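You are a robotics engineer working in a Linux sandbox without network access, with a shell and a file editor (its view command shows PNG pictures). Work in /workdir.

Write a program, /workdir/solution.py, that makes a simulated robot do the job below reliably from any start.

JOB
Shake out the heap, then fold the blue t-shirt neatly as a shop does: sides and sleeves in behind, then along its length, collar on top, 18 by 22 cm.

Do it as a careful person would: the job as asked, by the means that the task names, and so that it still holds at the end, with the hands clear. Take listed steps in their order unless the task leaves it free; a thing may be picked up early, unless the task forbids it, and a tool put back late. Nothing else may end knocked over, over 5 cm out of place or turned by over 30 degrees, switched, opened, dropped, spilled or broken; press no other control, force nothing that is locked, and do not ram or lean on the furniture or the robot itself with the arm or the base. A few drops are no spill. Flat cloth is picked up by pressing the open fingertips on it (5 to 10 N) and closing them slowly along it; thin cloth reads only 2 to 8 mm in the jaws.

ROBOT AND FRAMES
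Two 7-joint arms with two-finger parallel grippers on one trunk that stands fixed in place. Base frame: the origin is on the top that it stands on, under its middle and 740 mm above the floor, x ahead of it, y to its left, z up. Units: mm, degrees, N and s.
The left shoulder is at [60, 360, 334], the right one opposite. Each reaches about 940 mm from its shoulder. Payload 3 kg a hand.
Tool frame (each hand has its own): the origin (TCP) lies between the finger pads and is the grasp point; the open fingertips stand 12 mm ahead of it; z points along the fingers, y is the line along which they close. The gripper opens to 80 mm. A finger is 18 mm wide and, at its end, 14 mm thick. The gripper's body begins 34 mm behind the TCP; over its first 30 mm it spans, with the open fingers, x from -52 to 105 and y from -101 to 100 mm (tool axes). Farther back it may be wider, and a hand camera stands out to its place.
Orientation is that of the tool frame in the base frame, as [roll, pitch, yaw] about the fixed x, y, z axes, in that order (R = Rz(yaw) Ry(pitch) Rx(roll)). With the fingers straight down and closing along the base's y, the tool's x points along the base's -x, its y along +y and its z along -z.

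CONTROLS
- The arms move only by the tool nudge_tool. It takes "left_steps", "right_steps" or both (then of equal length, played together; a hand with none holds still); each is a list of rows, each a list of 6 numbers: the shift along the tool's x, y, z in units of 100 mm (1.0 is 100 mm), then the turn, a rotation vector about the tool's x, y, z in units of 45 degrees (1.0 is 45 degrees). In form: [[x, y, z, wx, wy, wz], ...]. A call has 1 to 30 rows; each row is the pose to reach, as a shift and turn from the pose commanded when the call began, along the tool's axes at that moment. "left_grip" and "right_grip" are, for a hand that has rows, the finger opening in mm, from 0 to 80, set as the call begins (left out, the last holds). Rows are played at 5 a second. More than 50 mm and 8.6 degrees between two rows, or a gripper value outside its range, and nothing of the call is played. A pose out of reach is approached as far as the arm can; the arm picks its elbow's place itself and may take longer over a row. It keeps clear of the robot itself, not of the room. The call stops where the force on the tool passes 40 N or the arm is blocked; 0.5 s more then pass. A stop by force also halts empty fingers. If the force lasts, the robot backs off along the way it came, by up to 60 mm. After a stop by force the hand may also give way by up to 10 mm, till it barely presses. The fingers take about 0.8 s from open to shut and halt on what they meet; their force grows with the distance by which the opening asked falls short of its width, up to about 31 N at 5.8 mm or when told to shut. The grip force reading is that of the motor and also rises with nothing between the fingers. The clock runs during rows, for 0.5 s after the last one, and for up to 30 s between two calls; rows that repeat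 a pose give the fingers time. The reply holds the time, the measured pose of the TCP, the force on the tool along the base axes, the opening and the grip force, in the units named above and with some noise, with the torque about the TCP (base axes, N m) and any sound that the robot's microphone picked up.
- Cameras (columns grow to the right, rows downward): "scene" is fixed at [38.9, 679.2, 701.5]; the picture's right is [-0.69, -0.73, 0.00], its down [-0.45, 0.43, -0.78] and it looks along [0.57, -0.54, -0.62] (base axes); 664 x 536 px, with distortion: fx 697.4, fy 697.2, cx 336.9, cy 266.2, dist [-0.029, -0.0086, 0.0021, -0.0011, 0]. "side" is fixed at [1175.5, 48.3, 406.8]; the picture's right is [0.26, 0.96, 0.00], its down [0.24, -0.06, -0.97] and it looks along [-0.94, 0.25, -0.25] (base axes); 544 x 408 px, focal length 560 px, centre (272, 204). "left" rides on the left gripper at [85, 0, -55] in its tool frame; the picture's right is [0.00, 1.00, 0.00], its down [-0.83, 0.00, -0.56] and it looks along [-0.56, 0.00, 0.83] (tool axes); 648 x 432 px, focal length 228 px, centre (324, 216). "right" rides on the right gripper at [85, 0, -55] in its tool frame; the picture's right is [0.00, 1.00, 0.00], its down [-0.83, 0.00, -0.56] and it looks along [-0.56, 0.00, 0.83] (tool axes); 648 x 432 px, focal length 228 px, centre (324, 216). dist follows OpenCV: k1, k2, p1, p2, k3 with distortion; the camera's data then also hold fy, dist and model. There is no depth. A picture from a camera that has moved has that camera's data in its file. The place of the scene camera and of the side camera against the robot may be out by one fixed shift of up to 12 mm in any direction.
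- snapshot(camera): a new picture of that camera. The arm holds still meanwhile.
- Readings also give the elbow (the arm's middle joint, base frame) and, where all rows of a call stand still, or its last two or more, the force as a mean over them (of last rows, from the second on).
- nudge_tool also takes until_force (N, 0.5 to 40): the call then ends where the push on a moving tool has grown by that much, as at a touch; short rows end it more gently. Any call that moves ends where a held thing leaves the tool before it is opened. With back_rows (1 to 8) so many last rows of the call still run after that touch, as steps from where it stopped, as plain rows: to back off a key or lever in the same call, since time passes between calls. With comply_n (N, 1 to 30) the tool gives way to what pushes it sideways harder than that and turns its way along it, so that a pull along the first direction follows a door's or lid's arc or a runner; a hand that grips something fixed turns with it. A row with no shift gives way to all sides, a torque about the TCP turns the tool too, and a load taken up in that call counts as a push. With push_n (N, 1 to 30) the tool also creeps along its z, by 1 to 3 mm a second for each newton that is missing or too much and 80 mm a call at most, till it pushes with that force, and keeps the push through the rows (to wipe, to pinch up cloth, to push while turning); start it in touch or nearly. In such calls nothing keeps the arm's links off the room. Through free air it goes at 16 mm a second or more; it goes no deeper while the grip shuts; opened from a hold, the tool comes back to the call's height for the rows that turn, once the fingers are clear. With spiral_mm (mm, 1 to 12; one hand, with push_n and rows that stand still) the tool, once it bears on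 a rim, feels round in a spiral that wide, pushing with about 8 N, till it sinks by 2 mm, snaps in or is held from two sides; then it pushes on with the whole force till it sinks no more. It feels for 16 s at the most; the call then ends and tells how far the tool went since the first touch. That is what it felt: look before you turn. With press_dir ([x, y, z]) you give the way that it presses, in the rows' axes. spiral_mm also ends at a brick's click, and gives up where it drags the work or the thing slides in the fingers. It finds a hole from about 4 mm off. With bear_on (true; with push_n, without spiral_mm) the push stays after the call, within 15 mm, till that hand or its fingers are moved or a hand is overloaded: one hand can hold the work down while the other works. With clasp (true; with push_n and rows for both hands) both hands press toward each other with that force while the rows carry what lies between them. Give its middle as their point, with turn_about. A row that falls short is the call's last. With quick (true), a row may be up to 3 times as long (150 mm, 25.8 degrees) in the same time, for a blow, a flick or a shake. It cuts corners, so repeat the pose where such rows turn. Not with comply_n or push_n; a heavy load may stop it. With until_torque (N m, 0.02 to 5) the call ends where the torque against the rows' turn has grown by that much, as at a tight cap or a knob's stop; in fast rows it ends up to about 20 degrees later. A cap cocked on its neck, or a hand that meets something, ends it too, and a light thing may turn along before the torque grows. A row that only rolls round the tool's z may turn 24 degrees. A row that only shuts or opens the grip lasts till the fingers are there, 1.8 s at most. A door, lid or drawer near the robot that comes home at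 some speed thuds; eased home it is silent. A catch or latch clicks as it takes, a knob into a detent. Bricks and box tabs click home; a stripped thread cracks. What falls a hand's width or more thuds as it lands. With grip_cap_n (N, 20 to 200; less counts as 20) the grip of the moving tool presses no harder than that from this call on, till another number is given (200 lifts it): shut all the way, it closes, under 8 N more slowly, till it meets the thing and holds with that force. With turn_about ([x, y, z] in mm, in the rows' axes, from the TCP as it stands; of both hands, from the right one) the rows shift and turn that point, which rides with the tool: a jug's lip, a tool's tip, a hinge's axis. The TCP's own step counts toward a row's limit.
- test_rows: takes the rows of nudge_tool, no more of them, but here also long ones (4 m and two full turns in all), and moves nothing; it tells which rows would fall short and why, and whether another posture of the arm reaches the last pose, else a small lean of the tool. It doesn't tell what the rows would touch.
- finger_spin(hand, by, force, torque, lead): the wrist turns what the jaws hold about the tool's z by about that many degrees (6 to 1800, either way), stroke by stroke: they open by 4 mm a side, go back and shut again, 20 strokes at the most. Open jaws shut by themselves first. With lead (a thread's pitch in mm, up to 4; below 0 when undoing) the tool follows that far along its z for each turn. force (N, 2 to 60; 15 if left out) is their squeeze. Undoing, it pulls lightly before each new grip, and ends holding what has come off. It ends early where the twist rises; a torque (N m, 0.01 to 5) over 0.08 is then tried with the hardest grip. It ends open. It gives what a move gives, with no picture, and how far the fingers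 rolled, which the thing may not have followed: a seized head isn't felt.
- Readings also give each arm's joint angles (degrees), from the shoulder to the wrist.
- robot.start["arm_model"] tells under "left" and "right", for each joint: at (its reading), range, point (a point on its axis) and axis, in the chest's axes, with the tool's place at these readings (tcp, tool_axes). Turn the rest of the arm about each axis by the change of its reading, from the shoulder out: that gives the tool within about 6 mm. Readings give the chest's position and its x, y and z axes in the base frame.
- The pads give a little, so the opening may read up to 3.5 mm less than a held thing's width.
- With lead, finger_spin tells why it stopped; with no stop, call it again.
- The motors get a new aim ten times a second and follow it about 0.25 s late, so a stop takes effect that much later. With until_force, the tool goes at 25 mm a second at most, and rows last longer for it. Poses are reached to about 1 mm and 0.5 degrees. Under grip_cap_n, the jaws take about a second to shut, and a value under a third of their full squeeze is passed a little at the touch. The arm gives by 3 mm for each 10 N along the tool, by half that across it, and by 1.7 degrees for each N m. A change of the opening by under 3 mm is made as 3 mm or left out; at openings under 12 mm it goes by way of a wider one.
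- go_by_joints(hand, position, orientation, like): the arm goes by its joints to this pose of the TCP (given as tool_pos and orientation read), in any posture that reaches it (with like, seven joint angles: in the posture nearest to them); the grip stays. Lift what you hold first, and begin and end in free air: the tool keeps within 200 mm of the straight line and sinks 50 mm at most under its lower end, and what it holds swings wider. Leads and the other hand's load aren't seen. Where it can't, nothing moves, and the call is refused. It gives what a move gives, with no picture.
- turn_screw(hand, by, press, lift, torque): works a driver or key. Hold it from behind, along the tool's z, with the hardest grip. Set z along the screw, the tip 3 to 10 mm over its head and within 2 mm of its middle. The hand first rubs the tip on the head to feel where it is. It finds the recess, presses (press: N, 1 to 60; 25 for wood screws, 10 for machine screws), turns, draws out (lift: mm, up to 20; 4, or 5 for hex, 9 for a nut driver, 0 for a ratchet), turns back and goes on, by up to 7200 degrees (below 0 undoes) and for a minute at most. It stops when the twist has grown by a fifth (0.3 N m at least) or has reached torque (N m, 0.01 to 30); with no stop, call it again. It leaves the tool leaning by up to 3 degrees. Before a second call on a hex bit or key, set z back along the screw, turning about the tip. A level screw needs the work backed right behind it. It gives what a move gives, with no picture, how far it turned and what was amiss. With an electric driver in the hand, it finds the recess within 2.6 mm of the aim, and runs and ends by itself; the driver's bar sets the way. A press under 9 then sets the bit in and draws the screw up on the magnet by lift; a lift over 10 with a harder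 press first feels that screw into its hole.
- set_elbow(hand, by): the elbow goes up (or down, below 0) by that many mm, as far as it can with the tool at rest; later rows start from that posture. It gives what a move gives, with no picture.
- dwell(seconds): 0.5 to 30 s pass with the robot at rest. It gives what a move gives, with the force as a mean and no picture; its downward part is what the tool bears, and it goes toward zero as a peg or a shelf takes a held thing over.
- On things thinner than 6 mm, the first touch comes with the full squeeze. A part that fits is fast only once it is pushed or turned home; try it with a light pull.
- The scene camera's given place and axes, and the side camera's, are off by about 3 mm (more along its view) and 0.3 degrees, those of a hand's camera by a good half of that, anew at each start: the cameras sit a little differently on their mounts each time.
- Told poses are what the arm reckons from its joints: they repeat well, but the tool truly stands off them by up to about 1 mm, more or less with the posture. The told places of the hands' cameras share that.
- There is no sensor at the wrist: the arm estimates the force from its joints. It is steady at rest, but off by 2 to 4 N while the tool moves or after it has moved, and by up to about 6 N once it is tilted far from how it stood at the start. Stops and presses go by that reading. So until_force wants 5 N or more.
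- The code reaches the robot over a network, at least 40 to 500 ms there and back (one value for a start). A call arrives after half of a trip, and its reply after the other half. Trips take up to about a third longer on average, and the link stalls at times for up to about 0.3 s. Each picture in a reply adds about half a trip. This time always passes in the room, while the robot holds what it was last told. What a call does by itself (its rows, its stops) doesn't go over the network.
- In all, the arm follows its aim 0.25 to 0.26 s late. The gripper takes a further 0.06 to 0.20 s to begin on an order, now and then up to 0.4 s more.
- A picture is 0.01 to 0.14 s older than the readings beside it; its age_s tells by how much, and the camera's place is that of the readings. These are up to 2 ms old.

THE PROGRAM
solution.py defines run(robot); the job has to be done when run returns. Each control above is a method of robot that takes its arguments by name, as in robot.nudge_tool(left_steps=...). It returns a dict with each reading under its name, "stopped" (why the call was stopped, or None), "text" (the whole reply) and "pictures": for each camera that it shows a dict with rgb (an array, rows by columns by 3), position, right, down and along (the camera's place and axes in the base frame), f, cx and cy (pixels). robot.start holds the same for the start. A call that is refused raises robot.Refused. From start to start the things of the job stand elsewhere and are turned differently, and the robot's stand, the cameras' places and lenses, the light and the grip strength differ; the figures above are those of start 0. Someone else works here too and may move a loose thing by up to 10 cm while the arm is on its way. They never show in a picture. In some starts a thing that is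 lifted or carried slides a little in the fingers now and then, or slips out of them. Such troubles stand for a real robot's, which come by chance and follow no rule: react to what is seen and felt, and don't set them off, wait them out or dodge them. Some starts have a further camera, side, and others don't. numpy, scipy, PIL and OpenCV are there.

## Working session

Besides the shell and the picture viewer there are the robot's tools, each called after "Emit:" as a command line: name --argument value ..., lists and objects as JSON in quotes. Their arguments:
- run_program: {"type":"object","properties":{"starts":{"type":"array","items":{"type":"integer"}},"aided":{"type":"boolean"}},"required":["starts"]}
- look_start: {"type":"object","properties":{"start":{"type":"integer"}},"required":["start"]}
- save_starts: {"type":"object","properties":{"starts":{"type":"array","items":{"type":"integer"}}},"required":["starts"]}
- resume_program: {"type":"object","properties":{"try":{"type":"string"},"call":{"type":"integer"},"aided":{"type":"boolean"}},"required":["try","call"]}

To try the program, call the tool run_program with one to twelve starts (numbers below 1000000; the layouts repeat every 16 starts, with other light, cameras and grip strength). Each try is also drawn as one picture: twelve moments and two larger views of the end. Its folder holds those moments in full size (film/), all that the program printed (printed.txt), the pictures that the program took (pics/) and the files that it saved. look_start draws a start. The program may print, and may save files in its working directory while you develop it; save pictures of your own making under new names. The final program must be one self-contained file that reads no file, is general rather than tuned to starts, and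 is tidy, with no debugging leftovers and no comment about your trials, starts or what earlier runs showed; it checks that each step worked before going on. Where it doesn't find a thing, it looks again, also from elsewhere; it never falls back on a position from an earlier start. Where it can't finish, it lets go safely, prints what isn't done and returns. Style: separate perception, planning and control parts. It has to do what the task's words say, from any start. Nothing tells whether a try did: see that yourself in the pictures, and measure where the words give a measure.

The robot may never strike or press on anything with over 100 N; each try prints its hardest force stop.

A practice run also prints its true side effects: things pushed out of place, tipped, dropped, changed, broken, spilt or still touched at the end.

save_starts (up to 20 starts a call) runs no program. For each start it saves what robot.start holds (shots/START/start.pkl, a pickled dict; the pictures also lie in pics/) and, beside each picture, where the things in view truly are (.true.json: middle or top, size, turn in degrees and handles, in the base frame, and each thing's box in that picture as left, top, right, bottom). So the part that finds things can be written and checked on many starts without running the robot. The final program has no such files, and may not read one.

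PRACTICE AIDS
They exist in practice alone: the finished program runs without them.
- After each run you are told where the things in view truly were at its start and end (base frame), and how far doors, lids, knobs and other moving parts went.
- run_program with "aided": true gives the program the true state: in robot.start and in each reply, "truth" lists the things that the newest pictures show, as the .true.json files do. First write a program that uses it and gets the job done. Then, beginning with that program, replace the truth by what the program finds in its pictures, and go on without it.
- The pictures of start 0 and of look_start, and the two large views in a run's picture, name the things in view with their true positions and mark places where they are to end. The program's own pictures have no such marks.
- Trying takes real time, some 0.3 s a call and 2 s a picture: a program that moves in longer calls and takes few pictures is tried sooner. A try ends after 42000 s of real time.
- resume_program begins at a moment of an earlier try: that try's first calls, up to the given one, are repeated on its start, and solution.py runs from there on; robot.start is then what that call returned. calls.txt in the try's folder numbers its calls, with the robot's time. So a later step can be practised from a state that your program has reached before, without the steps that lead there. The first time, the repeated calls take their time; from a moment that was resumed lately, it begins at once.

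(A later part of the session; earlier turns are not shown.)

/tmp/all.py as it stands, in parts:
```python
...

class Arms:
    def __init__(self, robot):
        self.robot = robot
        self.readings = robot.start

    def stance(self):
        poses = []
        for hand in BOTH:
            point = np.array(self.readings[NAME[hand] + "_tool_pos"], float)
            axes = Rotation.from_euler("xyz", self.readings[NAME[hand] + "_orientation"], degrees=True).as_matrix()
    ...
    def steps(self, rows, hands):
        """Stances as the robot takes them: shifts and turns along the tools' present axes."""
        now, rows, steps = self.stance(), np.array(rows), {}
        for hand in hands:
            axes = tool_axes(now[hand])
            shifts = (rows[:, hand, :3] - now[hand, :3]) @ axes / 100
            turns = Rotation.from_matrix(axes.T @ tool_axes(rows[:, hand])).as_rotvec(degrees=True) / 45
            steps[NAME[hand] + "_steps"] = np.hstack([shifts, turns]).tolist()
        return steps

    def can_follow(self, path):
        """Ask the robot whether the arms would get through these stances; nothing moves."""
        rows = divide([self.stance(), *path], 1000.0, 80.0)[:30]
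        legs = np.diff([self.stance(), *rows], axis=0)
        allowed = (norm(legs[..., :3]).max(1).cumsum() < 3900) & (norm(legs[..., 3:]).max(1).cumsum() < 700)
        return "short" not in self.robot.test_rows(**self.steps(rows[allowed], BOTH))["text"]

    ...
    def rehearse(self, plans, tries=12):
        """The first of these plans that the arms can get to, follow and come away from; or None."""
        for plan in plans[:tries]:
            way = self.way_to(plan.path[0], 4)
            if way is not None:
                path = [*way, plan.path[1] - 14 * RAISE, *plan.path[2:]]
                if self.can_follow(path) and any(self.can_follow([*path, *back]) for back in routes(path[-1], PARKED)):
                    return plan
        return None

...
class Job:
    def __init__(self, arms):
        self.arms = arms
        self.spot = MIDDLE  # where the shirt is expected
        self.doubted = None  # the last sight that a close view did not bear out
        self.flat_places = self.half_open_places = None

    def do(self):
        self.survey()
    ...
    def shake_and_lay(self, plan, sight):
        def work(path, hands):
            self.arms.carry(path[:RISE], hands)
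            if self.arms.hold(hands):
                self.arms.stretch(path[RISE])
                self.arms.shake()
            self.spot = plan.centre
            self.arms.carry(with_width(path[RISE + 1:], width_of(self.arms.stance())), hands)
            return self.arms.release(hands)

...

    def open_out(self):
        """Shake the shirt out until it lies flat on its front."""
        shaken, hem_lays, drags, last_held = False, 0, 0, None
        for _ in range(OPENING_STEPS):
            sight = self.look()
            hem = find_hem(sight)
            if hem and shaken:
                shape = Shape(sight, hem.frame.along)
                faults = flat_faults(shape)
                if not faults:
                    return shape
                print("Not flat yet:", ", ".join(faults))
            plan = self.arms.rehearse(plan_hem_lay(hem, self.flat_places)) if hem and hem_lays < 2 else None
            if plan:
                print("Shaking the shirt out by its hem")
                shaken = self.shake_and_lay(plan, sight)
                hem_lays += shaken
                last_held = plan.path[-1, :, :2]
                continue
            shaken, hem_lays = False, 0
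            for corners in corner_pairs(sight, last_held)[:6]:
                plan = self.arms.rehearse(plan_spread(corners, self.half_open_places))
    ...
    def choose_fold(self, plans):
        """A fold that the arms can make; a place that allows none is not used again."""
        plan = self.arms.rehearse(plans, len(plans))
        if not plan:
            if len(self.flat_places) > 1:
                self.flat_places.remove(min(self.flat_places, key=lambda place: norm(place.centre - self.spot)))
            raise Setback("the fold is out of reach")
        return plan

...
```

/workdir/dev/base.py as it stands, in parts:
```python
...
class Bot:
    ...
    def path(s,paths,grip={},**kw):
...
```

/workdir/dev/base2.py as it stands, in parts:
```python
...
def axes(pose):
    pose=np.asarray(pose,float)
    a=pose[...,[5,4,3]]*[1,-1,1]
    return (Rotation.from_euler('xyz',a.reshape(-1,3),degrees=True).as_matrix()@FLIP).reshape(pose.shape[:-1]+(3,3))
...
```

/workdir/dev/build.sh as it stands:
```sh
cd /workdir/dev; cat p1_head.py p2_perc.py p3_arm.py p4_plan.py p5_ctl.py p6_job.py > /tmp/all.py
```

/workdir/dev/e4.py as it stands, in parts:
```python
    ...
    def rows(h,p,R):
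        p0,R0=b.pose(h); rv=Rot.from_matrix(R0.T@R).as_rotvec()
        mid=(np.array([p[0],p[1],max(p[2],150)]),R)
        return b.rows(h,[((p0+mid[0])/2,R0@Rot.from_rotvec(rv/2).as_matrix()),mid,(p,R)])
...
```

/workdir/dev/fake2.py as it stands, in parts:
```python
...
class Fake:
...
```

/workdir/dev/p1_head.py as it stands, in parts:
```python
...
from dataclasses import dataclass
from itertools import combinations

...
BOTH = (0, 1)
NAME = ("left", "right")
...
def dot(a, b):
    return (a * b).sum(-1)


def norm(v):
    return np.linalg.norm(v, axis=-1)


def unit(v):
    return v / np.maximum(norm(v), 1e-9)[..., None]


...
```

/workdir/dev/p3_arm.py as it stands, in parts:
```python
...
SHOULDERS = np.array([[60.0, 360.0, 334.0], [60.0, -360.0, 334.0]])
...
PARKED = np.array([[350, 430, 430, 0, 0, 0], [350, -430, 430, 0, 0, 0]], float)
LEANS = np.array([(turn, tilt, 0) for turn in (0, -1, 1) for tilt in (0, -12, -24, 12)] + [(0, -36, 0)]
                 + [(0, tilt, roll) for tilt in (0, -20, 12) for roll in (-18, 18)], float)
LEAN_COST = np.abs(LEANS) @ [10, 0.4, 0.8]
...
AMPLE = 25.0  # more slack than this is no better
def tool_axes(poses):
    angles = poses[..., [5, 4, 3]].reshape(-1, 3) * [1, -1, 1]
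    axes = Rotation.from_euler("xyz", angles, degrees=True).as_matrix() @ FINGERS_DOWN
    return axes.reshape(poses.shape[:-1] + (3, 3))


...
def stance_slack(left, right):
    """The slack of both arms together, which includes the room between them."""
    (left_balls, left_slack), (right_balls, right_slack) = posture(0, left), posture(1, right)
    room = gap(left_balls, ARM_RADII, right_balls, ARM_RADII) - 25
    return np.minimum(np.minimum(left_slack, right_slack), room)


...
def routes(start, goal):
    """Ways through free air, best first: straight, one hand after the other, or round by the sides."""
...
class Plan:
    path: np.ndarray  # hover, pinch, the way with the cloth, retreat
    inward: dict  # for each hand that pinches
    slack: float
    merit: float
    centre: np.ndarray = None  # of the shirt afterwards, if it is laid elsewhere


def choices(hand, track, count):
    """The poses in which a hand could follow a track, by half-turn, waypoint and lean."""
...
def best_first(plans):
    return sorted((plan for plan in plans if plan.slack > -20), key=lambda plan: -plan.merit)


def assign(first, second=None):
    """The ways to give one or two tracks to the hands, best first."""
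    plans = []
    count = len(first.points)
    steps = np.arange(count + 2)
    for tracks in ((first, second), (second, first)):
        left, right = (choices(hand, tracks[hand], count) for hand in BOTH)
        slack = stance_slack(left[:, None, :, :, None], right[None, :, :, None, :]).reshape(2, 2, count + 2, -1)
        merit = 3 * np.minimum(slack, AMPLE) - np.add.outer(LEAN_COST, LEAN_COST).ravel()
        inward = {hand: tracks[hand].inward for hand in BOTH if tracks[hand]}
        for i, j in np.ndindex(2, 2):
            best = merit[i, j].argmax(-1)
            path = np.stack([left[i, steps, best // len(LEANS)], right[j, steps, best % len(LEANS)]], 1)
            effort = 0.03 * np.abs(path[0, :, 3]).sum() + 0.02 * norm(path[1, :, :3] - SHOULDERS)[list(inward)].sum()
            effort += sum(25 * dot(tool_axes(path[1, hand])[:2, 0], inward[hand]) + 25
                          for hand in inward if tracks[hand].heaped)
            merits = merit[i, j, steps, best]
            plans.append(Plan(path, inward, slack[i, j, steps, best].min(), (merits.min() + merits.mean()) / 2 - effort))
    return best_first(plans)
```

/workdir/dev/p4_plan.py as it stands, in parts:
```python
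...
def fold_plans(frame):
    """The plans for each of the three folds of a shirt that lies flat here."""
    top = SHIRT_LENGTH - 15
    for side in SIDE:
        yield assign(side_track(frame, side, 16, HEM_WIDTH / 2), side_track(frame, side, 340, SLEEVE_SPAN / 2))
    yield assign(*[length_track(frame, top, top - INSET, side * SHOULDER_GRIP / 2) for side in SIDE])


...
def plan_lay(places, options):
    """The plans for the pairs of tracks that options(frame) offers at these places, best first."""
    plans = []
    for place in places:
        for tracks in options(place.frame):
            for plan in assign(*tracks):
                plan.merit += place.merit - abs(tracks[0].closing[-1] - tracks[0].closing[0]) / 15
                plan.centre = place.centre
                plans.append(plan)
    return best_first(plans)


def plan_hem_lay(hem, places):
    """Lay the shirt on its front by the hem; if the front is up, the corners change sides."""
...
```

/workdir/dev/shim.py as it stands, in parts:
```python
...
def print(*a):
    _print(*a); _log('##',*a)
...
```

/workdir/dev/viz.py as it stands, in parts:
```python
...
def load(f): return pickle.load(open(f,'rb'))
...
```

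Emit:
run_program --starts '[9,13,3,2,8,12]'

```text
start 9: the program ran to its end; ended at 150 s after 264 calls; force stops 0; side effects: none; picture: runs/009_start9/film.png
truly, at the start (base frame, mm): blue t-shirt middle [299.0, 9.0, 32.0], its own corners (two of the hem, then the upper outer ends) [[378.0, 14.0, 1.0], [306.0, 5.0, 1.0], [249.0, 107.0, 1.0], [355.0, -68.0, 1.0]], the middle of its top edge [215.0, 31.0, 5.0], 21% lying open
truly, at the end (base frame, mm): blue t-shirt middle [299.0, 9.0, 32.0], its own corners (two of the hem, then the upper outer ends) [[378.0, 14.0, 1.0], [306.0, 5.0, 1.0], [249.0, 107.0, 1.0], [355.0, -68.0, 1.0]], the middle of its top edge [215.0, 31.0, 5.0], 21% lying open
spread ok(28) ok(27) ok(24) ok(27) ok(26) ok(18) ok(27) ok(18)
drag ok(83) ok(83)
hem0d a1 ok(25) ok(25) noway(25) noway(25) ok(27)
hem0u a1 ok(19) path(6) noway(30) noway(4) noway(15)
hem1d a-179 ok(19) noway(30) noway(15) ok(23) noway(3)
hem1u a-179 ok(25) ok(25) noway(25) ok(27) noway(28)
hem2d a24 ok(25) ok(25) noway(25) noway(25) ok(27)
hem2u a24 ok(19) path(6) noway(30) ok(23) noway(4)
flat0 [306.   0.] a-179 m-67 f0 ok(38) noway(38) ok(22)
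flat0 [306.   0.] a-179 m-67 f1 noway(33) noway(33) ok(33)
flat0 [306.   0.] a-179 m-67 f2 ok(-5)
flat1 [298.  80.] a114 m-75 f0 path(7) ok(-3) ok(-2)
flat1 [298.  80.] a114 m-75 f1 ok(34) ok(24) noway(-4)
flat1 [298.  80.] a114 m-75 f2 path(-6) path(-16) noway(-16)
flat2 [298. -80.] a-112 m-75 f0 ok(35) ok(35) noway(-15)
flat2 [298. -80.] a-112 m-75 f1 ok(-11) path(7) ok(-11)
flat2 [298. -80.] a-112 m-75 f2 path(-6) noway(-10) noway(-10)
flat3 [306.   0.] a1 m-93 f0 noway(11) noway(11) ok(-14)
flat3 [306.   0.] a1 m-93 f1 path(16) noway(16) ok(-12)
flat3 [306.   0.] a1 m-93 f2 path(-13)
flat4 [290. 120.] a24 m-93 f0 noway(20) noway(7) ok(-2)
flat4 [290. 120.] a24 m-93 f1 ok(20) noway(19) noway(20)
flat4 [290. 120.] a24 m-93 f2 path(-11)
real 542.8511629104614

start 13: the program ran to its end; ended at 170 s after 254 calls; force stops 0; side effects: none; picture: runs/009_start13/film.png
truly, at the start (base frame, mm): blue t-shirt middle [401.0, 220.0, 32.0], its own corners (two of the hem, then the upper outer ends) [[480.0, 228.0, 1.0], [408.0, 216.0, 1.0], [348.0, 316.0, 1.0], [459.0, 145.0, 1.0]], the middle of its top edge [317.0, 239.0, 5.0], 21% lying open
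truly, at the end (base frame, mm): blue t-shirt middle [401.0, 220.0, 32.0], its own corners (two of the hem, then the upper outer ends) [[480.0, 228.0, 1.0], [408.0, 216.0, 1.0], [348.0, 316.0, 1.0], [459.0, 145.0, 1.0]], the middle of its top edge [317.0, 239.0, 5.0], 21% lying open
spread ok(28) ok(28) ok(25) ok(24) ok(25) ok(26) ok(26) ok(24)
drag ok(108) ok(108)
hem0d a0 ok(26) ok(26) ok(34) ok(34) ok(34)
hem0u a0 ok(25) ok(25) ok(10) path(-13) path(-13)
hem1d a180 ok(25) ok(25) ok(10) path(-13) path(-13)
hem1u a180 ok(26) ok(26) ok(29) ok(29) ok(29)
hem2d a23 ok(26) noway(26) ok(34) ok(34) noway(34)
hem2u a23 ok(25) noway(25) ok(10) path(-13) ok(-5)
flat0 [354.  80.] a112 m-10 f0 ok(2) ok(2) back(15)
flat0 [354.  80.] a112 m-10 f1 ok(25) ok(25) noway(-6)
flat0 [354.  80.] a112 m-10 f2 ok(16) ok(18) noway(17)
flat1 [354. -80.] a-112 m-10 f0 ok(25) ok(25) noway(-6)
flat1 [354. -80.] a-112 m-10 f1 ok(2) ok(2) ok(15)
flat1 [354. -80.] a-112 m-10 f2 path(16) ok(18) noway(17)
flat2 [362.  40.] a90 m-27 f0 ok(18) noway(-18)
flat2 [362.  40.] a90 m-27 f1 ok(59) ok(24) ok(25)
flat2 [362.  40.] a90 m-27 f2 ok(8) path(0) noway(-20)
flat3 [362. -40.] a-90 m-27 f0 ok(59) ok(24) ok(25)
flat3 [362. -40.] a-90 m-27 f1 ok(18) noway(-18)
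flat3 [362. -40.] a-90 m-27 f2 ok(8) path(0) path(-20)
flat4 [362. -40.] a180 m-38 f0 ok(38) ok(38) ok(38)
flat4 [362. -40.] a180 m-38 f1 ok(45) ok(26) ok(45)
flat4 [362. -40.] a180 m-38 f2 ok(4)
real 477.58070373535156

start 3: the program ran to its end; ended at 68 s after 252 calls; force stops 0; side effects: none; picture: runs/009_start3/film.png
truly, at the start (base frame, mm): blue t-shirt middle [426.0, -5.0, 32.0], its own corners (two of the hem, then the upper outer ends) [[505.0, -15.0, 1.0], [432.0, -9.0, 1.0], [397.0, 102.0, 1.0], [465.0, -91.0, 1.0]], the middle of its top edge [348.0, 34.0, 5.0], 20% lying open
truly, at the end (base frame, mm): blue t-shirt middle [426.0, -5.0, 32.0], its own corners (two of the hem, then the upper outer ends) [[505.0, -15.0, 1.0], [432.0, -9.0, 1.0], [397.0, 102.0, 1.0], [465.0, -91.0, 1.0]], the middle of its top edge [348.0, 34.0, 5.0], 20% lying open
spread ok(35) ok(25) ok(24) ok(38) ok(25) ok(24) ok(25) path(24)
drag ok(85) ok(85)
hem0d a156 path(23) ok(23) noway(23) noway(21) noway(23)
hem0u a156 ok(26) ok(26) ok(26) noway(26) noway(26)
hem1d a179 ok(23) path(24) noway(21) noway(23) noway(23)
hem1u a179 ok(36) ok(36) noway(36) ok(27) noway(24)
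hem2d a-158 ok(23) path(21) noway(24) path(23) noway(24)
hem2u a-158 ok(24) path(24) noway(24) ok(24) ok(24)
flat0 [410.   0.] a89 m0 f0 ok(24)
flat0 [410.   0.] a89 m0 f1 ok(86) ok(28) ok(25)
flat0 [410.   0.] a89 m0 f2 ok(17) noway(17) ok(8)
flat1 [410.   0.] a112 m0 f0 ok(25) ok(25) noway(21)
flat1 [410.   0.] a112 m0 f1 ok(45) ok(80) ok(-4)
flat1 [410.   0.] a112 m0 f2 ok(25) ok(18) path(12)
flat2 [410.   0.] a179 m0 f0 ok(33) ok(33) ok(33)
flat2 [410.   0.] a179 m0 f1 ok(30) ok(25) ok(30)
flat2 [410.   0.] a179 m0 f2 ok(23)
flat3 [410.   0.] a-114 m0 f0 ok(49) ok(80) ok(-9)
flat3 [410.   0.] a-114 m0 f1 ok(25) ok(25) noway(25)
flat3 [410.   0.] a-114 m0 f2 path(27) ok(18) path(12)
flat4 [410.   0.] a-91 m0 f0 ok(87) ok(32) ok(25)
flat4 [410.   0.] a-91 m0 f1 ok(23)
flat4 [410.   0.] a-91 m0 f2 ok(14) noway(15) path(6)
real 346.29237270355225

start 2: the program ran to its end; ended at 31 s after 257 calls; force stops 0; side effects: none; picture: runs/009_start2/film.png
truly, at the start (base frame, mm): blue t-shirt middle [324.0, -15.0, 32.0], its own corners (two of the hem, then the upper outer ends) [[396.0, -48.0, 1.0], [328.0, -22.0, 1.0], [326.0, 95.0, 1.0], [337.0, -109.0, 1.0]], the middle of its top edge [260.0, 43.0, 5.0], 20% lying open
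truly, at the end (base frame, mm): blue t-shirt middle [324.0, -15.0, 32.0], its own corners (two of the hem, then the upper outer ends) [[396.0, -48.0, 1.0], [328.0, -22.0, 1.0], [326.0, 95.0, 1.0], [337.0, -109.0, 1.0]], the middle of its top edge [260.0, 43.0, 5.0], 20% lying open
spread ok(27) ok(25) ok(15) ok(7) ok(10) path(7) path(5) ok(27)
drag ok(65) ok(65)
hem0d a134 ok(26) path(1) noway(19) path(-4) path(-15)
hem0u a134 ok(44) ok(25) ok(26) path(26) noway(26)
hem1d a-46 ok(44) ok(24) ok(26) path(26) noway(26)
hem1u a-46 noway(19) path(1) noway(19) path(-4) noway(-15)
hem2d a-69 ok(24) path(24) noway(17) ok(7) ok(7)
hem2u a-69 ok(26) path(1) noway(17) path(-15) path(-4)
flat0 [370. 120.] a-136 m-11 f0 ok(89) ok(89) noway(29)
flat0 [370. 120.] a-136 m-11 f1 ok(24) ok(24) noway(24)
flat0 [370. 120.] a-136 m-11 f2 path(23) ok(12) noway(-3)
flat1 [370. 120.] a134 m-12 f0 ok(21) ok(21) back(19)
flat1 [370. 120.] a134 m-12 f1 ok(28) ok(28) ok(20)
flat1 [370. 120.] a134 m-12 f2 path(14) path(-20) noway(-20)
flat2 [370. 120.] a44 m-50 f0 noway(29) ok(5) noway(5)
flat2 [370. 120.] a44 m-50 f1 ok(41) ok(41) noway(29)
flat2 [370. 120.] a44 m-50 f2 path(2) back(2) noway(-3)
flat3 [306. 120.] a112 m-98 f0 ok(-6) ok(10) ok(-6)
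flat3 [306. 120.] a112 m-98 f1 ok(25) ok(25) noway(-1)
flat3 [306. 120.] a112 m-98 f2 path(-13)
flat4 [322. 120.] a21 m-98 f0 noway(22) noway(22) ok(14)
flat4 [322. 120.] a21 m-98 f1 ok(27) noway(27) noway(27)
flat4 [322. 120.] a21 m-98 f2 path(-13)
real 362.84148836135864

start 8: the program ran to its end; ended at 84 s after 235 calls; force stops 0; side effects: none; picture: runs/009_start8/film.png
truly, at the start (base frame, mm): blue t-shirt middle [213.0, -31.0, 32.0], its own corners (two of the hem, then the upper outer ends) [[137.0, -53.0, 1.0], [206.0, -29.0, 1.0], [283.0, -117.0, 1.0], [143.0, 32.0, 1.0]], the middle of its top edge [300.0, -35.0, 5.0], 21% lying open
truly, at the end (base frame, mm): blue t-shirt middle [213.0, -31.0, 32.0], its own corners (two of the hem, then the upper outer ends) [[137.0, -53.0, 1.0], [206.0, -29.0, 1.0], [283.0, -117.0, 1.0], [143.0, 32.0, 1.0]], the middle of its top edge [300.0, -35.0, 5.0], 21% lying open
spread path(-8) path(-8) path(-8) path(-8) path(-8) path(-8) path(-8) path(-8)
drag ok(33) ok(33)
hem0d a89 ok(36) ok(37) ok(24) path(29) path(29)
hem0u a89 ok(30) ok(30) ok(30) path(30) ok(24)
hem1d a112 ok(25) ok(25) ok(24) path(25) path(24)
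hem1u a112 ok(44) ok(44) ok(44) path(40) ok(27)
hem2d a134 path(24) ok(24) ok(25) ok(25) path(25)
hem2u a134 ok(44) ok(44) ok(29) ok(41) ok(33)
flat0 [410.   0.] a89 m0 f0 ok(24)
flat0 [410.   0.] a89 m0 f1 ok(86) ok(28) ok(25)
flat0 [410.   0.] a89 m0 f2 ok(17) noway(17) ok(8)
flat1 [410.   0.] a112 m0 f0 ok(25) ok(25) noway(21)
flat1 [410.   0.] a112 m0 f1 ok(45) ok(80) ok(-4)
flat1 [410.   0.] a112 m0 f2 ok(25) ok(18) path(12)
flat2 [410.   0.] a134 m0 f0 ok(24) noway(37) ok(24)
flat2 [410.   0.] a134 m0 f1 ok(70) ok(70) path(22)
flat2 [410.   0.] a134 m0 f2 path(25) ok(18) path(12)
flat3 [410.   0.] a156 m0 f0 ok(66) ok(66) noway(79)
flat3 [410.   0.] a156 m0 f1 ok(33) ok(33) noway(32)
flat3 [410.   0.] a156 m0 f2 ok(12) ok(17)
flat4 [410.   0.] a179 m0 f0 ok(33) ok(33) ok(33)
flat4 [410.   0.] a179 m0 f1 ok(30) ok(25) ok(30)
flat4 [410.   0.] a179 m0 f2 ok(23)
real 301.7395350933075

start 12: the program ran to its end; ended at 99 s after 252 calls; force stops 0; side effects: none; picture: runs/009_start12/film.png
truly, at the start (base frame, mm): blue t-shirt middle [339.0, -133.0, 32.0], its own corners (two of the hem, then the upper outer ends) [[393.0, -191.0, 1.0], [341.0, -141.0, 1.0], [384.0, -32.0, 1.0], [315.0, -224.0, 1.0]], the middle of its top edge [304.0, -54.0, 5.0], 20% lying open
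truly, at the end (base frame, mm): blue t-shirt middle [339.0, -133.0, 32.0], its own corners (two of the hem, then the upper outer ends) [[393.0, -191.0, 1.0], [341.0, -141.0, 1.0], [384.0, -32.0, 1.0], [315.0, -224.0, 1.0]], the middle of its top edge [304.0, -54.0, 5.0], 20% lying open
spread ok(27) ok(23) ok(27) path(25) path(28) ok(28) path(25) ok(23)
drag ok(103) ok(103)
hem0d a135 ok(19) ok(19) ok(24) ok(28) ok(24)
hem0u a135 ok(44) path(30) ok(30) ok(26) ok(27)
hem1d a-67 ok(26) ok(24) ok(26) ok(26) path(26)
hem1u a-67 ok(30) ok(30) ok(26) ok(19) ok(19)
hem2d a-45 ok(44) ok(32) path(32) ok(24) ok(27)
hem2u a-45 ok(19) ok(19) ok(28) ok(22) ok(22)
flat0 [410.  40.] a45 m-3 f0 ok(24) ok(22) noway(24)
flat0 [410.  40.] a45 m-3 f1 ok(25) ok(25) noway(24)
flat0 [410.  40.] a45 m-3 f2 path(28) ok(17) path(-2)
flat1 [410.  40.] a135 m-3 f0 ok(27) ok(27) noway(31)
flat1 [410.  40.] a135 m-3 f1 ok(43) ok(43) path(15)
flat1 [410.  40.] a135 m-3 f2 path(25) ok(18) path(12)
flat2 [410.  40.] a-135 m-3 f0 ok(83) ok(83) noway(28)
flat2 [410.  40.] a-135 m-3 f1 ok(28) ok(28) noway(47)
flat2 [410.  40.] a-135 m-3 f2 path(25) ok(18) path(-8)
flat3 [410.  40.] a-45 m-3 f0 ok(25) ok(25) ok(26)
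flat3 [410.  40.] a-45 m-3 f1 ok(28) ok(28) ok(23)
flat3 [410.  40.] a-45 m-3 f2 ok(13) ok(17) path(13)
flat4 [394.  40.] a-158 m-4 f0 ok(33) ok(33) noway(33)
flat4 [394.  40.] a-158 m-4 f1 ok(48) ok(48) noway(48)
flat4 [394.  40.] a-158 m-4 f2 path(21) ok(8)
real 336.55059790611267
```

```bash
cd /workdir/dev; cat > r9.py <<'E'
import pickle,re,collections,sys,numpy as np
sys.path.insert(0,'/tmp'); import all as A
np.set_printoptions(suppress=True,linewidth=200)
R=[dict(r,s=s) for s in (9,13,3,2,8,12) for r in pickle.load(open(f'../runs/009_start{s}/rec.pkl','rb'))]
if __name__=='__main__':
  for res in ('noway','path','back'):
    print('==',res); n=0
    for r in R:
        if r['res']==res and r['slack']>10 and r['k']<3 and n<22:
            n+=1; t=re.sub(r'; (another|no clear).*?\)',')',r['text']).replace('hand would fall short','').replace('(1 is at the shoulder)','')
            print(r['s'],r['tag'][-12:],r['k'],round(r['slack']),r['plan'][0][:,:5].round().astype(int).tolist(),t[:190].replace('\n',' '))
E
python r9.py
```

```text
== noway
9 hem0d a1 2 25 [[488, 142, 150, 1, 0], [492, -138, 150, 181, 0]] right : row 3, 4 (row 3: the arm would meet the robot's body; short by 17.0 mm and 37.0 degrees)
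9 hem0u a1 2 30 [[488, 142, 150, 1, 0], [492, -138, 150, 181, 0]] right : row 3, 4 (row 3: the arm would meet the robot's body; short by 17.0 mm and 37.0 degrees)
9 hem1d a-179 1 30 [[280, 138, 150, 1, -12], [284, -142, 150, 181, 12]] right : row 4 (row 4: the arm would meet the robot's body; short by 22.0 mm and 48.0 degrees)
9 hem1d a-179 2 15 [[280, 138, 150, 1, -12], [284, -142, 150, 181, 12]] right : row 4 (row 4: the arm would meet the robot's body; short by 22.0 mm and 48.0 degrees)
9 hem1u a-179 2 25 [[280, 138, 150, 1, -12], [284, -142, 150, 181, 12]] right : row 4 (row 4: the arm would meet the robot's body; short by 22.0 mm and 48.0 degrees)
9 hem2d a24 2 25 [[378, 170, 150, 24, 0], [489, -87, 150, 204, 0]] right : row 3, 4 (row 3: the arm would meet the robot's body; short by 11.0 mm and 23.0 degrees)
9 hem2u a24 2 30 [[378, 170, 150, 24, 0], [489, -87, 150, 204, 0]] right : row 3, 4 (row 3: the arm would meet the robot's body; short by 11.0 mm and 23.0 degrees)
9 -179 m-67 f0 1 38 [[189, -199, 150, -179, 0], [512, -141, 150, 181, 0]] left : row 4, 5, 6 (row 4: the arm would meet the other arm; short by 42.0 mm and 14.0 degrees) right : row 3, 4, 5, 6 (row 3: joint 7 at its end ; short by 16.0 mm and 36.0 degrees)
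9 -179 m-67 f1 0 33 [[507, 148, 150, 1, 0], [183, 195, 150, 181, 0]] right : row 5 (row 5: the arm would meet the robot's body; short by 69.0 mm and 89.0 degrees)
9 -179 m-67 f1 1 33 [[507, 148, 150, -179, 0], [183, 195, 150, 181, 0]] right : row 5, 6 (row 5: the arm would meet the other arm; short by 70.0 mm and 24.0 degrees)
9 ] a1 m-93 f0 0 11 [[423, 199, 150, 1, 0], [100, 141, 150, 181, 0]] right : row 3, 4 (row 3: the arm would meet the robot's body; short by 57.0 mm and 98.0 degrees)
9 ] a1 m-93 f0 1 11 [[423, 199, 150, -179, 0], [100, 141, 150, 181, 0]] right : row 5 (row 5: the arm would meet the robot's body; short by 73.0 mm and 97.0 degrees)
9 ] a1 m-93 f1 1 16 [[105, -148, 150, -179, 0], [429, -195, 150, 181, 0]] right : row 5 (row 5: the arm would meet the robot's body; short by 14.0 mm and 36.0 degrees)
9  a24 m-93 f0 0 20 [[321, 349, 150, 23, -24], [45, 171, 150, 224, 0]] right : row 3, 4 (row 3: the arm would meet the robot's body; short by 52.0 mm and 78.0 degrees)
9  a24 m-93 f1 1 19 [[479, -13, 150, 24, 0], [161, -94, 150, 204, 0]] right : row 4 (row 4: joint 2, 4 at its end ; short by 80.0 mm and 149.0 degrees)
9  a24 m-93 f1 2 20 [[161, -94, 150, -156, 0], [479, -13, 150, 204, 0]] right : row 6 (row 6: the arm would meet the robot's body; short by 20.0 mm and 34.0 degrees)
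13 hem2d a23 1 26 [[437, 169, 150, 23, 0], [544, -90, 150, 202, 0]] right : row 4 (row 4: joint 7 at its end ; short by 11.0 mm and 21.0 degrees)
13 hem2u a23 1 25 [[437, 169, 150, 23, 0], [544, -90, 150, 202, 0]] right : row 4 (row 4: joint 7 at its end ; short by 11.0 mm and 21.0 degrees)
13 a112 m-10 f2 2 17 [[347, 280, 150, -158, 12], [218, 226, 150, 188, -24]] right : row 5 (row 5: the arm would meet the robot's body; short by 59.0 mm and 72.0 degrees)
13 -112 m-10 f2 2 17 [[218, -226, 150, -188, -24], [347, -280, 150, 157, 12]] left : row 5 (row 5: the arm would meet the robot's body; short by 59.0 mm and 72.0 degrees)
3 hem0d a156 2 23 [[370, 170, 150, -204, 0], [259, -87, 150, -23, 0]] left : row 4, 5 (row 4: the arm would meet the robot's body; short by 8.0 mm and 17.0 degrees)
3 hem1d a179 2 21 [[308, 142, 150, -181, 12], [304, -138, 150, -1, -12]] left : row 4 (row 4: the arm would meet the robot's body; short by 21.0 mm and 46.0 degrees)
== path
9 ] a1 m-93 f1 0 16 [[105, -148, 150, -179, 0], [429, -195, 150, 1, 0]] left : row 6, 7, 8, 9, 10, 11 (row 6: the arm would meet the robot's body; short by 5.0 mm and 76.0 degrees)
13 -112 m-10 f2 0 16 [[218, -226, 150, -23, 12], [347, -280, 150, 157, 12]] left : row 10 (row 10: the arm would meet the other arm; short by 54.0 mm and 0.0 degrees)
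3 hem0d a156 0 23 [[370, 170, 150, -23, 0], [259, -87, 150, 156, 0]] left : row 10 (row 10: the arm would meet the other arm; short by 161.0 mm and 24.0 degrees) right : row 8, 9, 10 (row 8: the arm would meet the other arm; short by 39.0 mm and 8.0 degrees)
3 hem1d a179 1 24 [[308, 142, 150, -1, -12], [304, -138, 150, 179, 12]] left : row 11 (row 11: the arm would meet the other arm; short by 161.0 mm and 24.0 degrees) right : row 9, 10, 11 (row 9: the arm would meet the other arm; short by 34.0 mm and 8.0 degrees)
3 hem2d a-158 1 21 [[262, 92, 150, -159, 0], [365, -168, 150, 22, 0]] left : row 8, 9 (row 8: the arm would meet the other arm; short by 34.0 mm and 7.0 degrees) right : row 10 (row 10: the arm would meet the other arm; short by 161.0 mm and 21.0 degrees)
3 hem2u a-158 1 24 [[262, 92, 150, -159, 0], [365, -168, 150, 22, 0]] left : row 8, 9, 10, 11, 12, 13, 14, 15 (row 8: the arm would meet the robot's body; short by 17.0 mm and 48.0 degrees)
3 ] a112 m0 f2 2 12 [[407, 200, 150, -158, 12], [276, 148, 150, 201, -36]] left : row 10, 11, 12, 13 (row 10: joint 1 at its end ; short by 36.0 mm and 0.0 degrees)
3  a-114 m0 f2 0 27 [[271, -144, 150, -24, 12], [400, -199, 150, 156, 12]] left : row 8 (row 8: the arm would meet the other arm; short by 71.0 mm and 0.0 degrees)
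3  a-114 m0 f2 2 12 [[271, -144, 150, -204, -36], [400, -199, 150, 156, 12]] right : row 10, 11, 12, 13 (row 10: joint 1 at its end ; short by 31.0 mm and 0.0 degrees)
2 hem2d a-69 1 24 [[498, -5, 150, -69, 0], [238, -108, 150, 111, -12]] right : row 7, 8, 9, 10, 11, 12, 13, 14, 15 (row 7: the arm would meet the robot's body; short by 11.0 mm and 30.0 degrees)
2 -136 m-11 f2 0 23 [[187, 40, 150, -46, 0], [284, -60, 150, 134, 12]] right : row 8, 9, 10, 11, 12 (row 8: joint 1 at its end ; short by 9.0 mm and 0.0 degrees)
2 a134 m-12 f2 0 14 [[290, 303, 150, 44, -36], [190, 206, 150, 59, 12]] right : row 2 (row 2: the arm would meet the robot's body; short by 80.0 mm and 9.0 degrees)
8 hem2d a134 0 24 [[438, 172, 150, -46, 0], [237, -22, 150, 134, 0]] left : row 10 (row 10: the arm would meet the other arm; short by 159.0 mm and 24.0 degrees) right : row 8, 9, 10 (row 8: the arm would meet the other arm; short by 31.0 mm and 4.0 degrees)
8 ] a112 m0 f2 2 12 [[407, 200, 150, -158, 12], [276, 148, 150, 201, -36]] left : row 10, 11, 12, 13 (row 10: joint 1 at its end ; short by 37.0 mm and 0.0 degrees)
8 ] a134 m0 f1 2 22 [[468, 223, 150, -206, 12], [656, -46, 150, -46, 0]] left : row 4, 5, 6, 7, 8, 9, 10, 11 (row 4: joint 2, 7 at its end ; short by 127.0 mm and 2.0 degrees)
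8 ] a134 m0 f2 0 25 [[330, 183, 150, -136, 12], [230, 86, 150, 44, 0]] left : row 9, 10, 11 (row 9: joint 1, 2 at its end ; short by 38.0 mm and 0.0 degrees)
8 ] a134 m0 f2 2 12 [[330, 183, 150, -136, 12], [230, 86, 150, 224, -36]] left : row 13, 14, 15 (row 13: joint 1 at its end ; short by 55.0 mm and 16.0 degrees) right : row 10 (row 10: the arm can't take that pose from this posture; short by 34.0 mm and 4.0 degree
12 hem0u a135 1 30 [[435, 173, 150, -45, 0], [237, -25, 150, 135, 0]] right : row 7, 8, 9, 10, 11, 12, 13, 14, 15 (row 7: the arm would meet the robot's body; short by 16.0 mm and 43.0 degrees)
12 hem2d a-45 2 32 [[583, 25, 150, -45, 0], [385, -173, 150, 135, 0]] right : row 7, 8, 9, 10, 11, 12, 13, 14, 15 (row 7: the arm would meet the robot's body; short by 13.0 mm and 37.0 degrees)
12 ] a45 m-3 f2 0 28 [[493, 222, 150, -45, 0], [592, 123, 150, 135, 12]] left : row 8, 9, 10 (row 8: the arm would meet the other arm; short by 39.0 mm and 0.0 degrees)
12  a135 m-3 f1 2 15 [[464, 264, 150, -205, 12], [656, -2, 150, -45, 0]] left : row 4, 5, 6, 7, 8, 9, 10, 11 (row 4: joint 2, 7 at its end ; short by 12.0 mm and 1.0 degrees)
12  a135 m-3 f2 0 25 [[327, 222, 150, -135, 0], [228, 123, 150, 45, 12]] left : row 11, 12 (row 11: joint 1, 2 at its end ; short by 46.0 mm and 0.0 degrees)
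== back
13 a112 m-10 f0 2 15 [[299, -164, 150, -67, 0], [126, 115, 150, 112, 0]] left : row 14 (row 14: the arm would meet the other arm; short by 625.0 mm and 69.0 degrees) right : row 12, 13, 14 (row 12: the arm would meet the other arm; short by 135.0 mm and 22.0 degr
2 a134 m-12 f0 2 19 [[408, -127, 150, -46, -12], [145, 69, 150, -26, -12]] left : row 12 (row 12: the arm would meet the other arm; short by 472.0 mm and 42.0 degrees) right : row 11, 12 (row 11: the arm would meet the other arm; short by 624.0 mm and 46.0 degrees)
```

```bash
cd /workdir/dev; python - <<'E'
def sub(f,a,b):
    s=open(f).read(); assert s.count(a)==1,(f,a); open(f,'w').write(s.replace(a,b))
sub('p1_head.py','from itertools import combinations','from itertools import combinations, islice')
sub('p5_ctl.py','''class Arms:
''','''def turn_vectors(matrices):
    """Rotation vectors for a series of turns from rest; they run on past half a turn."""
    quats = np.vstack([[0, 0, 0, 1], Rotation.from_matrix(matrices).as_quat()])
    quats = quats[1:] * np.where(dot(quats[1:], quats[:-1]) < 0, -1, 1).cumprod()[:, None]
    return unit(quats[:, :3]) * np.degrees(2 * np.arctan2(norm(quats[:, :3]), quats[:, 3]))[:, None]


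class Arms:
''')
sub('p5_ctl.py','Rotation.from_matrix(axes.T @ tool_axes(rows[:, hand])).as_rotvec(degrees=True) / 45','turn_vectors(axes.T @ tool_axes(rows[:, hand])) / 45')
sub('p5_ctl.py','for plan in plans[:tries]:','for plan in islice(plans, tries):')
sub('p5_ctl.py','''                if self.can_follow(path) and any(self.can_follow([*path, *back]) for back in routes(path[-1], PARKED)):
''','''                backs = routes(path[-1], PARKED)[:4]
                if self.can_follow([*path, *backs[0]]) or (
                        self.can_follow(path) and any(self.can_follow([*path, *back]) for back in backs[1:])):
''')
s=open('p3_arm.py').read()
i=s.index('def assign(')
s=s[:i]+'''def assign(first, second=None):
    """The ways to give one or two tracks to the hands, best first; each also with more lean for more slack."""
    plans = {}
    count = len(first.points)
    steps = np.arange(count + 2)
    for tracks in ((first, second), (second, first)):
        left, right = (choices(hand, tracks[hand], count) for hand in BOTH)
        slack = stance_slack(left[:, None, :, :, None], right[None, :, :, None, :]).reshape(2, 2, count + 2, -1)
        merit = 3 * np.minimum(slack, AMPLE) - np.add.outer(LEAN_COST, LEAN_COST).ravel()
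        inward = {hand: tracks[hand].inward for hand in BOTH if tracks[hand]}
        for i, j, greed in np.ndindex(2, 2, 2):
            best = (merit[i, j] + greed * np.clip(slack[i, j], AMPLE, 3 * AMPLE)).argmax(-1)
            path = np.stack([left[i, steps, best // len(LEANS)], right[j, steps, best % len(LEANS)]], 1)
            effort = 0.03 * np.abs(path[0, :, 3]).sum() + 0.02 * norm(path[1, :, :3] - SHOULDERS)[list(inward)].sum()
            effort += sum(25 * dot(tool_axes(path[1, hand])[:2, 0], inward[hand]) + 25
                          for hand in inward if tracks[hand].heaped)
            merits = merit[i, j, steps, best]
            plans[path.tobytes()] = Plan(path, inward, slack[i, j, steps, best].min(),
                                         (merits.min() + merits.mean()) / 2 - effort)
    return best_first(plans.values())
'''
s=s.replace("    centre: np.ndarray = None  # of the shirt afterwards, if it is laid elsewhere\n","    place: \"Place\" = None  # where the shirt is laid, if it is lifted off the table\n")
open('p3_arm.py','w').write(s)
sub('p4_plan.py','plan.centre = place.centre','plan.place = place')
sub('p4_plan.py','''    centre: np.ndarray
    merit: float
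''','''    centre: np.ndarray
    merit: float
    usable: bool = None  # known once the next steps have been rehearsed there
''')
sub('p6_job.py','self.spot = plan.centre','self.spot = plan.place.centre')
sub('p6_job.py','''            plan = self.arms.rehearse(plan_hem_lay(hem, self.flat_places)) if hem and hem_lays < 2 else None
''','''            plan = self.choose_hem_lay(hem) if hem and hem_lays < 2 else None
''')
sub('p6_job.py','''    def open_out(self):
''','''    def can_fold_at(self, place):
        if place.usable is None:
            place.usable = all(self.arms.rehearse(plans, 4) for plans in list(fold_plans(place.frame))[::-1])
        return place.usable

    def choose_hem_lay(self, hem):
        """Lay the shirt where the arms can make all three folds, or else wherever it fits."""
        plans = plan_hem_lay(hem, self.flat_places)
        if not any(self.can_fold_at(place) for place in self.flat_places):
            return self.arms.rehearse(plans)
        return self.arms.rehearse((plan for plan in plans if self.can_fold_at(plan.place)), 20)

    def open_out(self):
''')
sub('p6_job.py','''            if len(self.flat_places) > 1:
                self.flat_places.remove(min(self.flat_places, key=lambda place: norm(place.centre - self.spot)))
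''','''            self.place.usable = False
''')
sub('p6_job.py','''        self.flat_places = self.half_open_places = None
''','''        self.flat_places = self.half_open_places = None
        self.place = None  # where the shirt was last laid
''')
sub('p6_job.py','self.spot = plan.place.centre','self.place, self.spot = plan.place, plan.place.centre')
E
cat > shim.py <<'E'


import time as _time, os as _os, re as _re, pickle as _pk
_run = run
def _log(*a):
    with open('log.txt','a') as f: _print(*a,file=f)
_print = print
def print(*a):
    _print(*a); _log('##',*a)
class _Spy:
    def __init__(s,robot): s.r=robot; s.start=robot.start; s.Refused=robot.Refused; s.n=0; s.rec=[]; s.tests=[]; s.T={}
    def __getattr__(s,name):
        def call(**k):
            try: r=getattr(s.r,name)(**k)
            except s.Refused as e:
                _log('REFUSED',name,e); raise
            s.n+=1; s.rec.append((name,k,{a:v for a,v in r.items() if a!='pictures'}))
            if name=='test_rows':
                m=_re.search(r'^(\w)\w+ hand.*?\(row (\d+): ([^;(]*)',r['text'])
                s.tests.append('ok' if not m else m.group(1)+m.group(2)+':'+m.group(3).replace('the arm would meet the ','').replace(' at its end ','').replace(' ','_')[:14]); return r
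            if s.tests: _log('   tests',*s.tests); s.tests=[]
            I=lambda v: '' if v is None else str(np.round(v).astype(int).tolist()).replace(' ','')
            T=s.T=(r.get('truth') or [s.T])[0]
            if name=='snapshot': return r
            opt={a:(len(v) if a.endswith('steps') else v) for a,v in k.items()}
            opt=' '.join(f"{a.replace('left_','l').replace('right_','r').replace('steps','')}={v}" for a,v in opt.items())
            a=Arms(s); a.readings=r; S=a.stance()
            st=[f"{h[0].upper()}{I(S[i])} F{I(r[h+'_ft_force'])} g{r[h+'_finger_gap']}" for i,h in enumerate(NAME)]
            extra=' '.join(f'{a}: {v}' for a,v in r.items() if 'short' in a)
            _log(s.n,f"t{r.get('clock')} w{round(_time.time()%100000)}",opt,*st,'STOP '+r['stopped'] if r.get('stopped') else '',extra,'|',I(T.get('own_corners')),I(T.get('neck')),T.get('lies_open'),T.get('top_z'))
            return r
        return call
START=int((_re.findall(r'start(\d+)',_os.getcwd()) or [0])[-1])
ROUNDS, OPENING_STEPS = 1, 6
def run(robot):
    spy=_Spy(robot)
    try: _run(spy)
    finally:
        _log('END',spy.T); _pk.dump(spy.rec,open('rec.pkl','wb'))
E
sh build.sh; python fake2.py 3f 9 2; cat /tmp/all.py shim.py > ../solution.py; mkdir -p /tmp/t; cd /tmp/t; python - <<'E'
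import sys; sys.path.insert(0,'/workdir/dev'); sys.path.insert(0,'/workdir')
import fake2, solution
solution.run(fake2.Fake(3)); print(open('log.txt').read()[:900])
E
```

```text
===== 3f
Shaking the heap out by two corners
Shaking the shirt out by its hem
Folding a side in
Folding a side in
Folding the collar end over
The folded shirt measures 186 by 228 mm
The shirt is folded
  clock 109 cpu 14
===== 9
Shaking the heap out by two corners
Shaking the shirt out by its hem
Folding a side in
     low slack -7 [111. 157.  57. -89. -24.   0.] [ 167. -167.   57.   91.  -24.   -0.]
Tucking the side in
Folding a side in
Folding the collar end over
     low slack -17 [ 400. -167.   42. -179.   12.    9.] [ 261. -184.   42.   -6.   -6.   -9.]
The folded shirt measures 194 by 223 mm
The shirt is folded
  clock 137 cpu 21
===== 2
Shaking the heap out by two corners
Shaking the shirt out by its hem
     low slack -3 [ 259.  213.  222. -135.   -9.  -10.] [455.  17. 222.  45.  -0.   0.]
Folding a side in
Folding a side in
Folding the collar end over
The folded shirt measures 187 by 224 mm
The shirt is folded
  clock 118 cpu 12
Shaking the heap out by two corners
Shaking the shirt out by its hem
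     low slack -2 [ 621.  129.  150. -114.    0.    0.] [366. 125. 199.  54.  -0. -15.]
Folding a side in
Folding a side in
Folding the collar end over
The folded shirt measures 187 by 221 mm
The shirt is folded
   tests ok
2 t2.5 w55873 l=9 r=9 L[430,200,620,0,-14,0] F[0,0,0] g80.0 R[430,-200,620,0,-14,0] F[0,0,0] g80.0   |   None None
   tests ok
6 t3.8 w55882 l=3 r=3 L[481,156,520,0,-18,0] F[0,0,0] g80.0 R[481,-144,520,0,-18,0] F[0,0,0] g80.0   |   None None
## Shaking the heap out by two corners
   tests ok ok ok
12 t7.3 w55884 l=14 r=14 lgrip=40 rgrip=40 L[397,99,150,-69,0,0] F[0,0,0] g40 R[464,-89,150,108,0,0] F[0,0,0] g40   |   None None
15 t9.0 w55884 l=5 r=5 lgrip=40 rgrip=40 L[397,99,27,-69,0,0] F[0,0,0] g40 R[464,-89,27,108,0,0] F[0,0,0] g40   |   None None
16 t10.5 w55884 l=4 r=4 push_n=8.0 L[397,99,27,-69,0,0] F[0,0,0] g40 R[464,-89,27,108,0,0] F[0,0,0] g40   |   None None
17 t11.4 w55884 l=1 r=1 push_n=8.0 lgrip=0 rgrip=0 L[397,99,27,-69,0,0] F[0,0,0] g3.0 R[464,-89,27,108,0,0] F[0,0,0] g3.0   |   None None
18 t14.9 w55884 l=14 r=14 L[239,43,470,-69,0,0] F[0,0,0] g3.0 R[309,-144,47
```

Emit:
run_program --starts '[73,66,67,72,77,64]' --aided true

```text
start 73: the program ran to its end; ended at 155 s after 99 calls; force stops 1, the hardest at 58 N; side effects: none; picture: runs/010_start73/film.png
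truly, at the start (base frame, mm): blue t-shirt middle [299.0, 9.0, 32.0], its own corners (two of the hem, then the upper outer ends) [[378.0, 14.0, 1.0], [306.0, 5.0, 1.0], [249.0, 107.0, 1.0], [355.0, -68.0, 1.0]], the middle of its top edge [215.0, 30.0, 5.0], 21% lying open
truly, at the end (base frame, mm): blue t-shirt middle [298.0, -34.0, 8.0], its own corners (two of the hem, then the upper outer ends) [[257.0, 187.0, 19.0], [343.0, 185.0, 16.0], [309.0, -116.0, 11.0], [213.0, -133.0, 26.0]], the middle of its top edge [302.0, -233.0, 2.0], 54% lying open
Shaking the heap out by two corners
Shaking the shirt out by its hem
Folding a side in
Folding a side in
Folding the collar end over
Not right yet: the fold is out of reach
The shirt is not folded as asked: the fold is out of reach

start 66: the program ran to its end; ended at 194 s after 141 calls; force stops 1, the hardest at 54 N; side effects: none; picture: runs/010_start66/film.png
truly, at the start (base frame, mm): blue t-shirt middle [324.0, -15.0, 32.0], its own corners (two of the hem, then the upper outer ends) [[396.0, -48.0, 1.0], [328.0, -22.0, 1.0], [326.0, 95.0, 1.0], [337.0, -109.0, 1.0]], the middle of its top edge [260.0, 43.0, 5.0], 20% lying open
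truly, at the end (base frame, mm): blue t-shirt middle [431.0, 190.0, 15.0], its own corners (two of the hem, then the upper outer ends) [[473.0, 268.0, 19.0], [520.0, 236.0, 14.0], [459.0, 172.0, 13.0], [386.0, 244.0, 18.0]], the middle of its top edge [473.0, 229.0, 38.0], 24% lying open
Shaking the heap out by two corners
Shaking the shirt out by its hem
Folding a side in
Folding a side in
Folding the collar end over
Setback: an arm fell short of its aim
Folding the collar end over
The folded shirt measures 173 by 199 mm
The shirt is folded

start 67: the program ran to its end; ended at 158 s after 116 calls; force stops 0; side effects: none; picture: runs/010_start67/film.png
truly, at the start (base frame, mm): blue t-shirt middle [426.0, -5.0, 32.0], its own corners (two of the hem, then the upper outer ends) [[505.0, -15.0, 1.0], [432.0, -9.0, 1.0], [397.0, 102.0, 1.0], [465.0, -91.0, 1.0]], the middle of its top edge [348.0, 34.0, 5.0], 20% lying open
truly, at the end (base frame, mm): blue t-shirt middle [279.0, -49.0, 15.0], its own corners (two of the hem, then the upper outer ends) [[211.0, -117.0, 17.0], [195.0, -13.0, 10.0], [277.0, 8.0, 19.0], [298.0, -145.0, 12.0]], the middle of its top edge [172.0, -42.0, 19.0], 26% lying open
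Shaking the heap out by two corners
Shaking the shirt out by its hem
Folding a side in
Folding a side in
Folding the collar end over
The folded shirt measures 196 by 220 mm
The shirt is folded

start 72: the program ran to its end; ended at 205 s after 147 calls; force stops 0; side effects: none; picture: runs/010_start72/film.png
truly, at the start (base frame, mm): blue t-shirt middle [213.0, -31.0, 32.0], its own corners (two of the hem, then the upper outer ends) [[137.0, -53.0, 1.0], [205.0, -29.0, 1.0], [283.0, -117.0, 1.0], [143.0, 32.0, 1.0]], the middle of its top edge [300.0, -35.0, 5.0], 21% lying open
truly, at the end (base frame, mm): blue t-shirt middle [413.0, -20.0, 10.0], its own corners (two of the hem, then the upper outer ends) [[257.0, -142.0, 2.0], [561.0, -139.0, 8.0], [654.0, 26.0, 8.0], [168.0, 55.0, 8.0]], the middle of its top edge [410.0, -43.0, 7.0], 55% lying open
Shaking the heap out by two corners
Shaking the shirt out by its hem
Not flat yet: wrong length, shoulders not spread
Shaking the shirt out by its hem
Not flat yet: wrong length, shoulders not spread
Shaking the heap out by two corners
Shaking the heap out by two corners
Setback: the fingers caught no cloth
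Shaking the heap out by two corners
Setback: an arm fell short of its aim
The shirt is not folded as asked: the shirt could not be laid flat

start 77: the program ran to its end; ended at 195 s after 116 calls; force stops 1, the hardest at 47 N; side effects: none; picture: runs/010_start77/film.png
truly, at the start (base frame, mm): blue t-shirt middle [401.0, 220.0, 32.0], its own corners (two of the hem, then the upper outer ends) [[480.0, 228.0, 1.0], [408.0, 216.0, 1.0], [348.0, 316.0, 1.0], [459.0, 145.0, 1.0]], the middle of its top edge [317.0, 239.0, 5.0], 21% lying open
truly, at the end (base frame, mm): blue t-shirt middle [296.0, 112.0, 16.0], its own corners (two of the hem, then the upper outer ends) [[186.0, 172.0, 13.0], [306.0, 211.0, 11.0], [387.0, 147.0, 16.0], [256.0, 59.0, 16.0]], the middle of its top edge [276.0, 210.0, 31.0], 27% lying open
Shaking the heap out by two corners
Shaking the shirt out by its hem
Folding a side in
Folding a side in
Folding the collar end over
The folded shirt measures 202 by 218 mm
Not right yet: wrong width
The shirt is not folded as asked: wrong width

start 64: the program ran to its end; ended at 188 s after 117 calls; force stops 0; side effects: none; picture: runs/010_start64/film.png
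truly, at the start (base frame, mm): blue t-shirt middle [497.0, 382.0, 32.0], its own corners (two of the hem, then the upper outer ends) [[576.0, 376.0, 1.0], [503.0, 378.0, 1.0], [461.0, 487.0, 1.0], [540.0, 299.0, 1.0]], the middle of its top edge [417.0, 416.0, 5.0], 21% lying open
truly, at the end (base frame, mm): blue t-shirt middle [326.0, -95.0, 15.0], its own corners (two of the hem, then the upper outer ends) [[268.0, -174.0, 11.0], [251.0, -131.0, 11.0], [303.0, -88.0, 11.0], [401.0, -141.0, 6.0]], the middle of its top edge [252.0, -171.0, 10.0], 26% lying open
Shaking the heap out by two corners
Shaking the shirt out by its hem
Folding a side in
Folding a side in
Folding the collar end over
The folded shirt measures 184 by 222 mm
The shirt is folded
```

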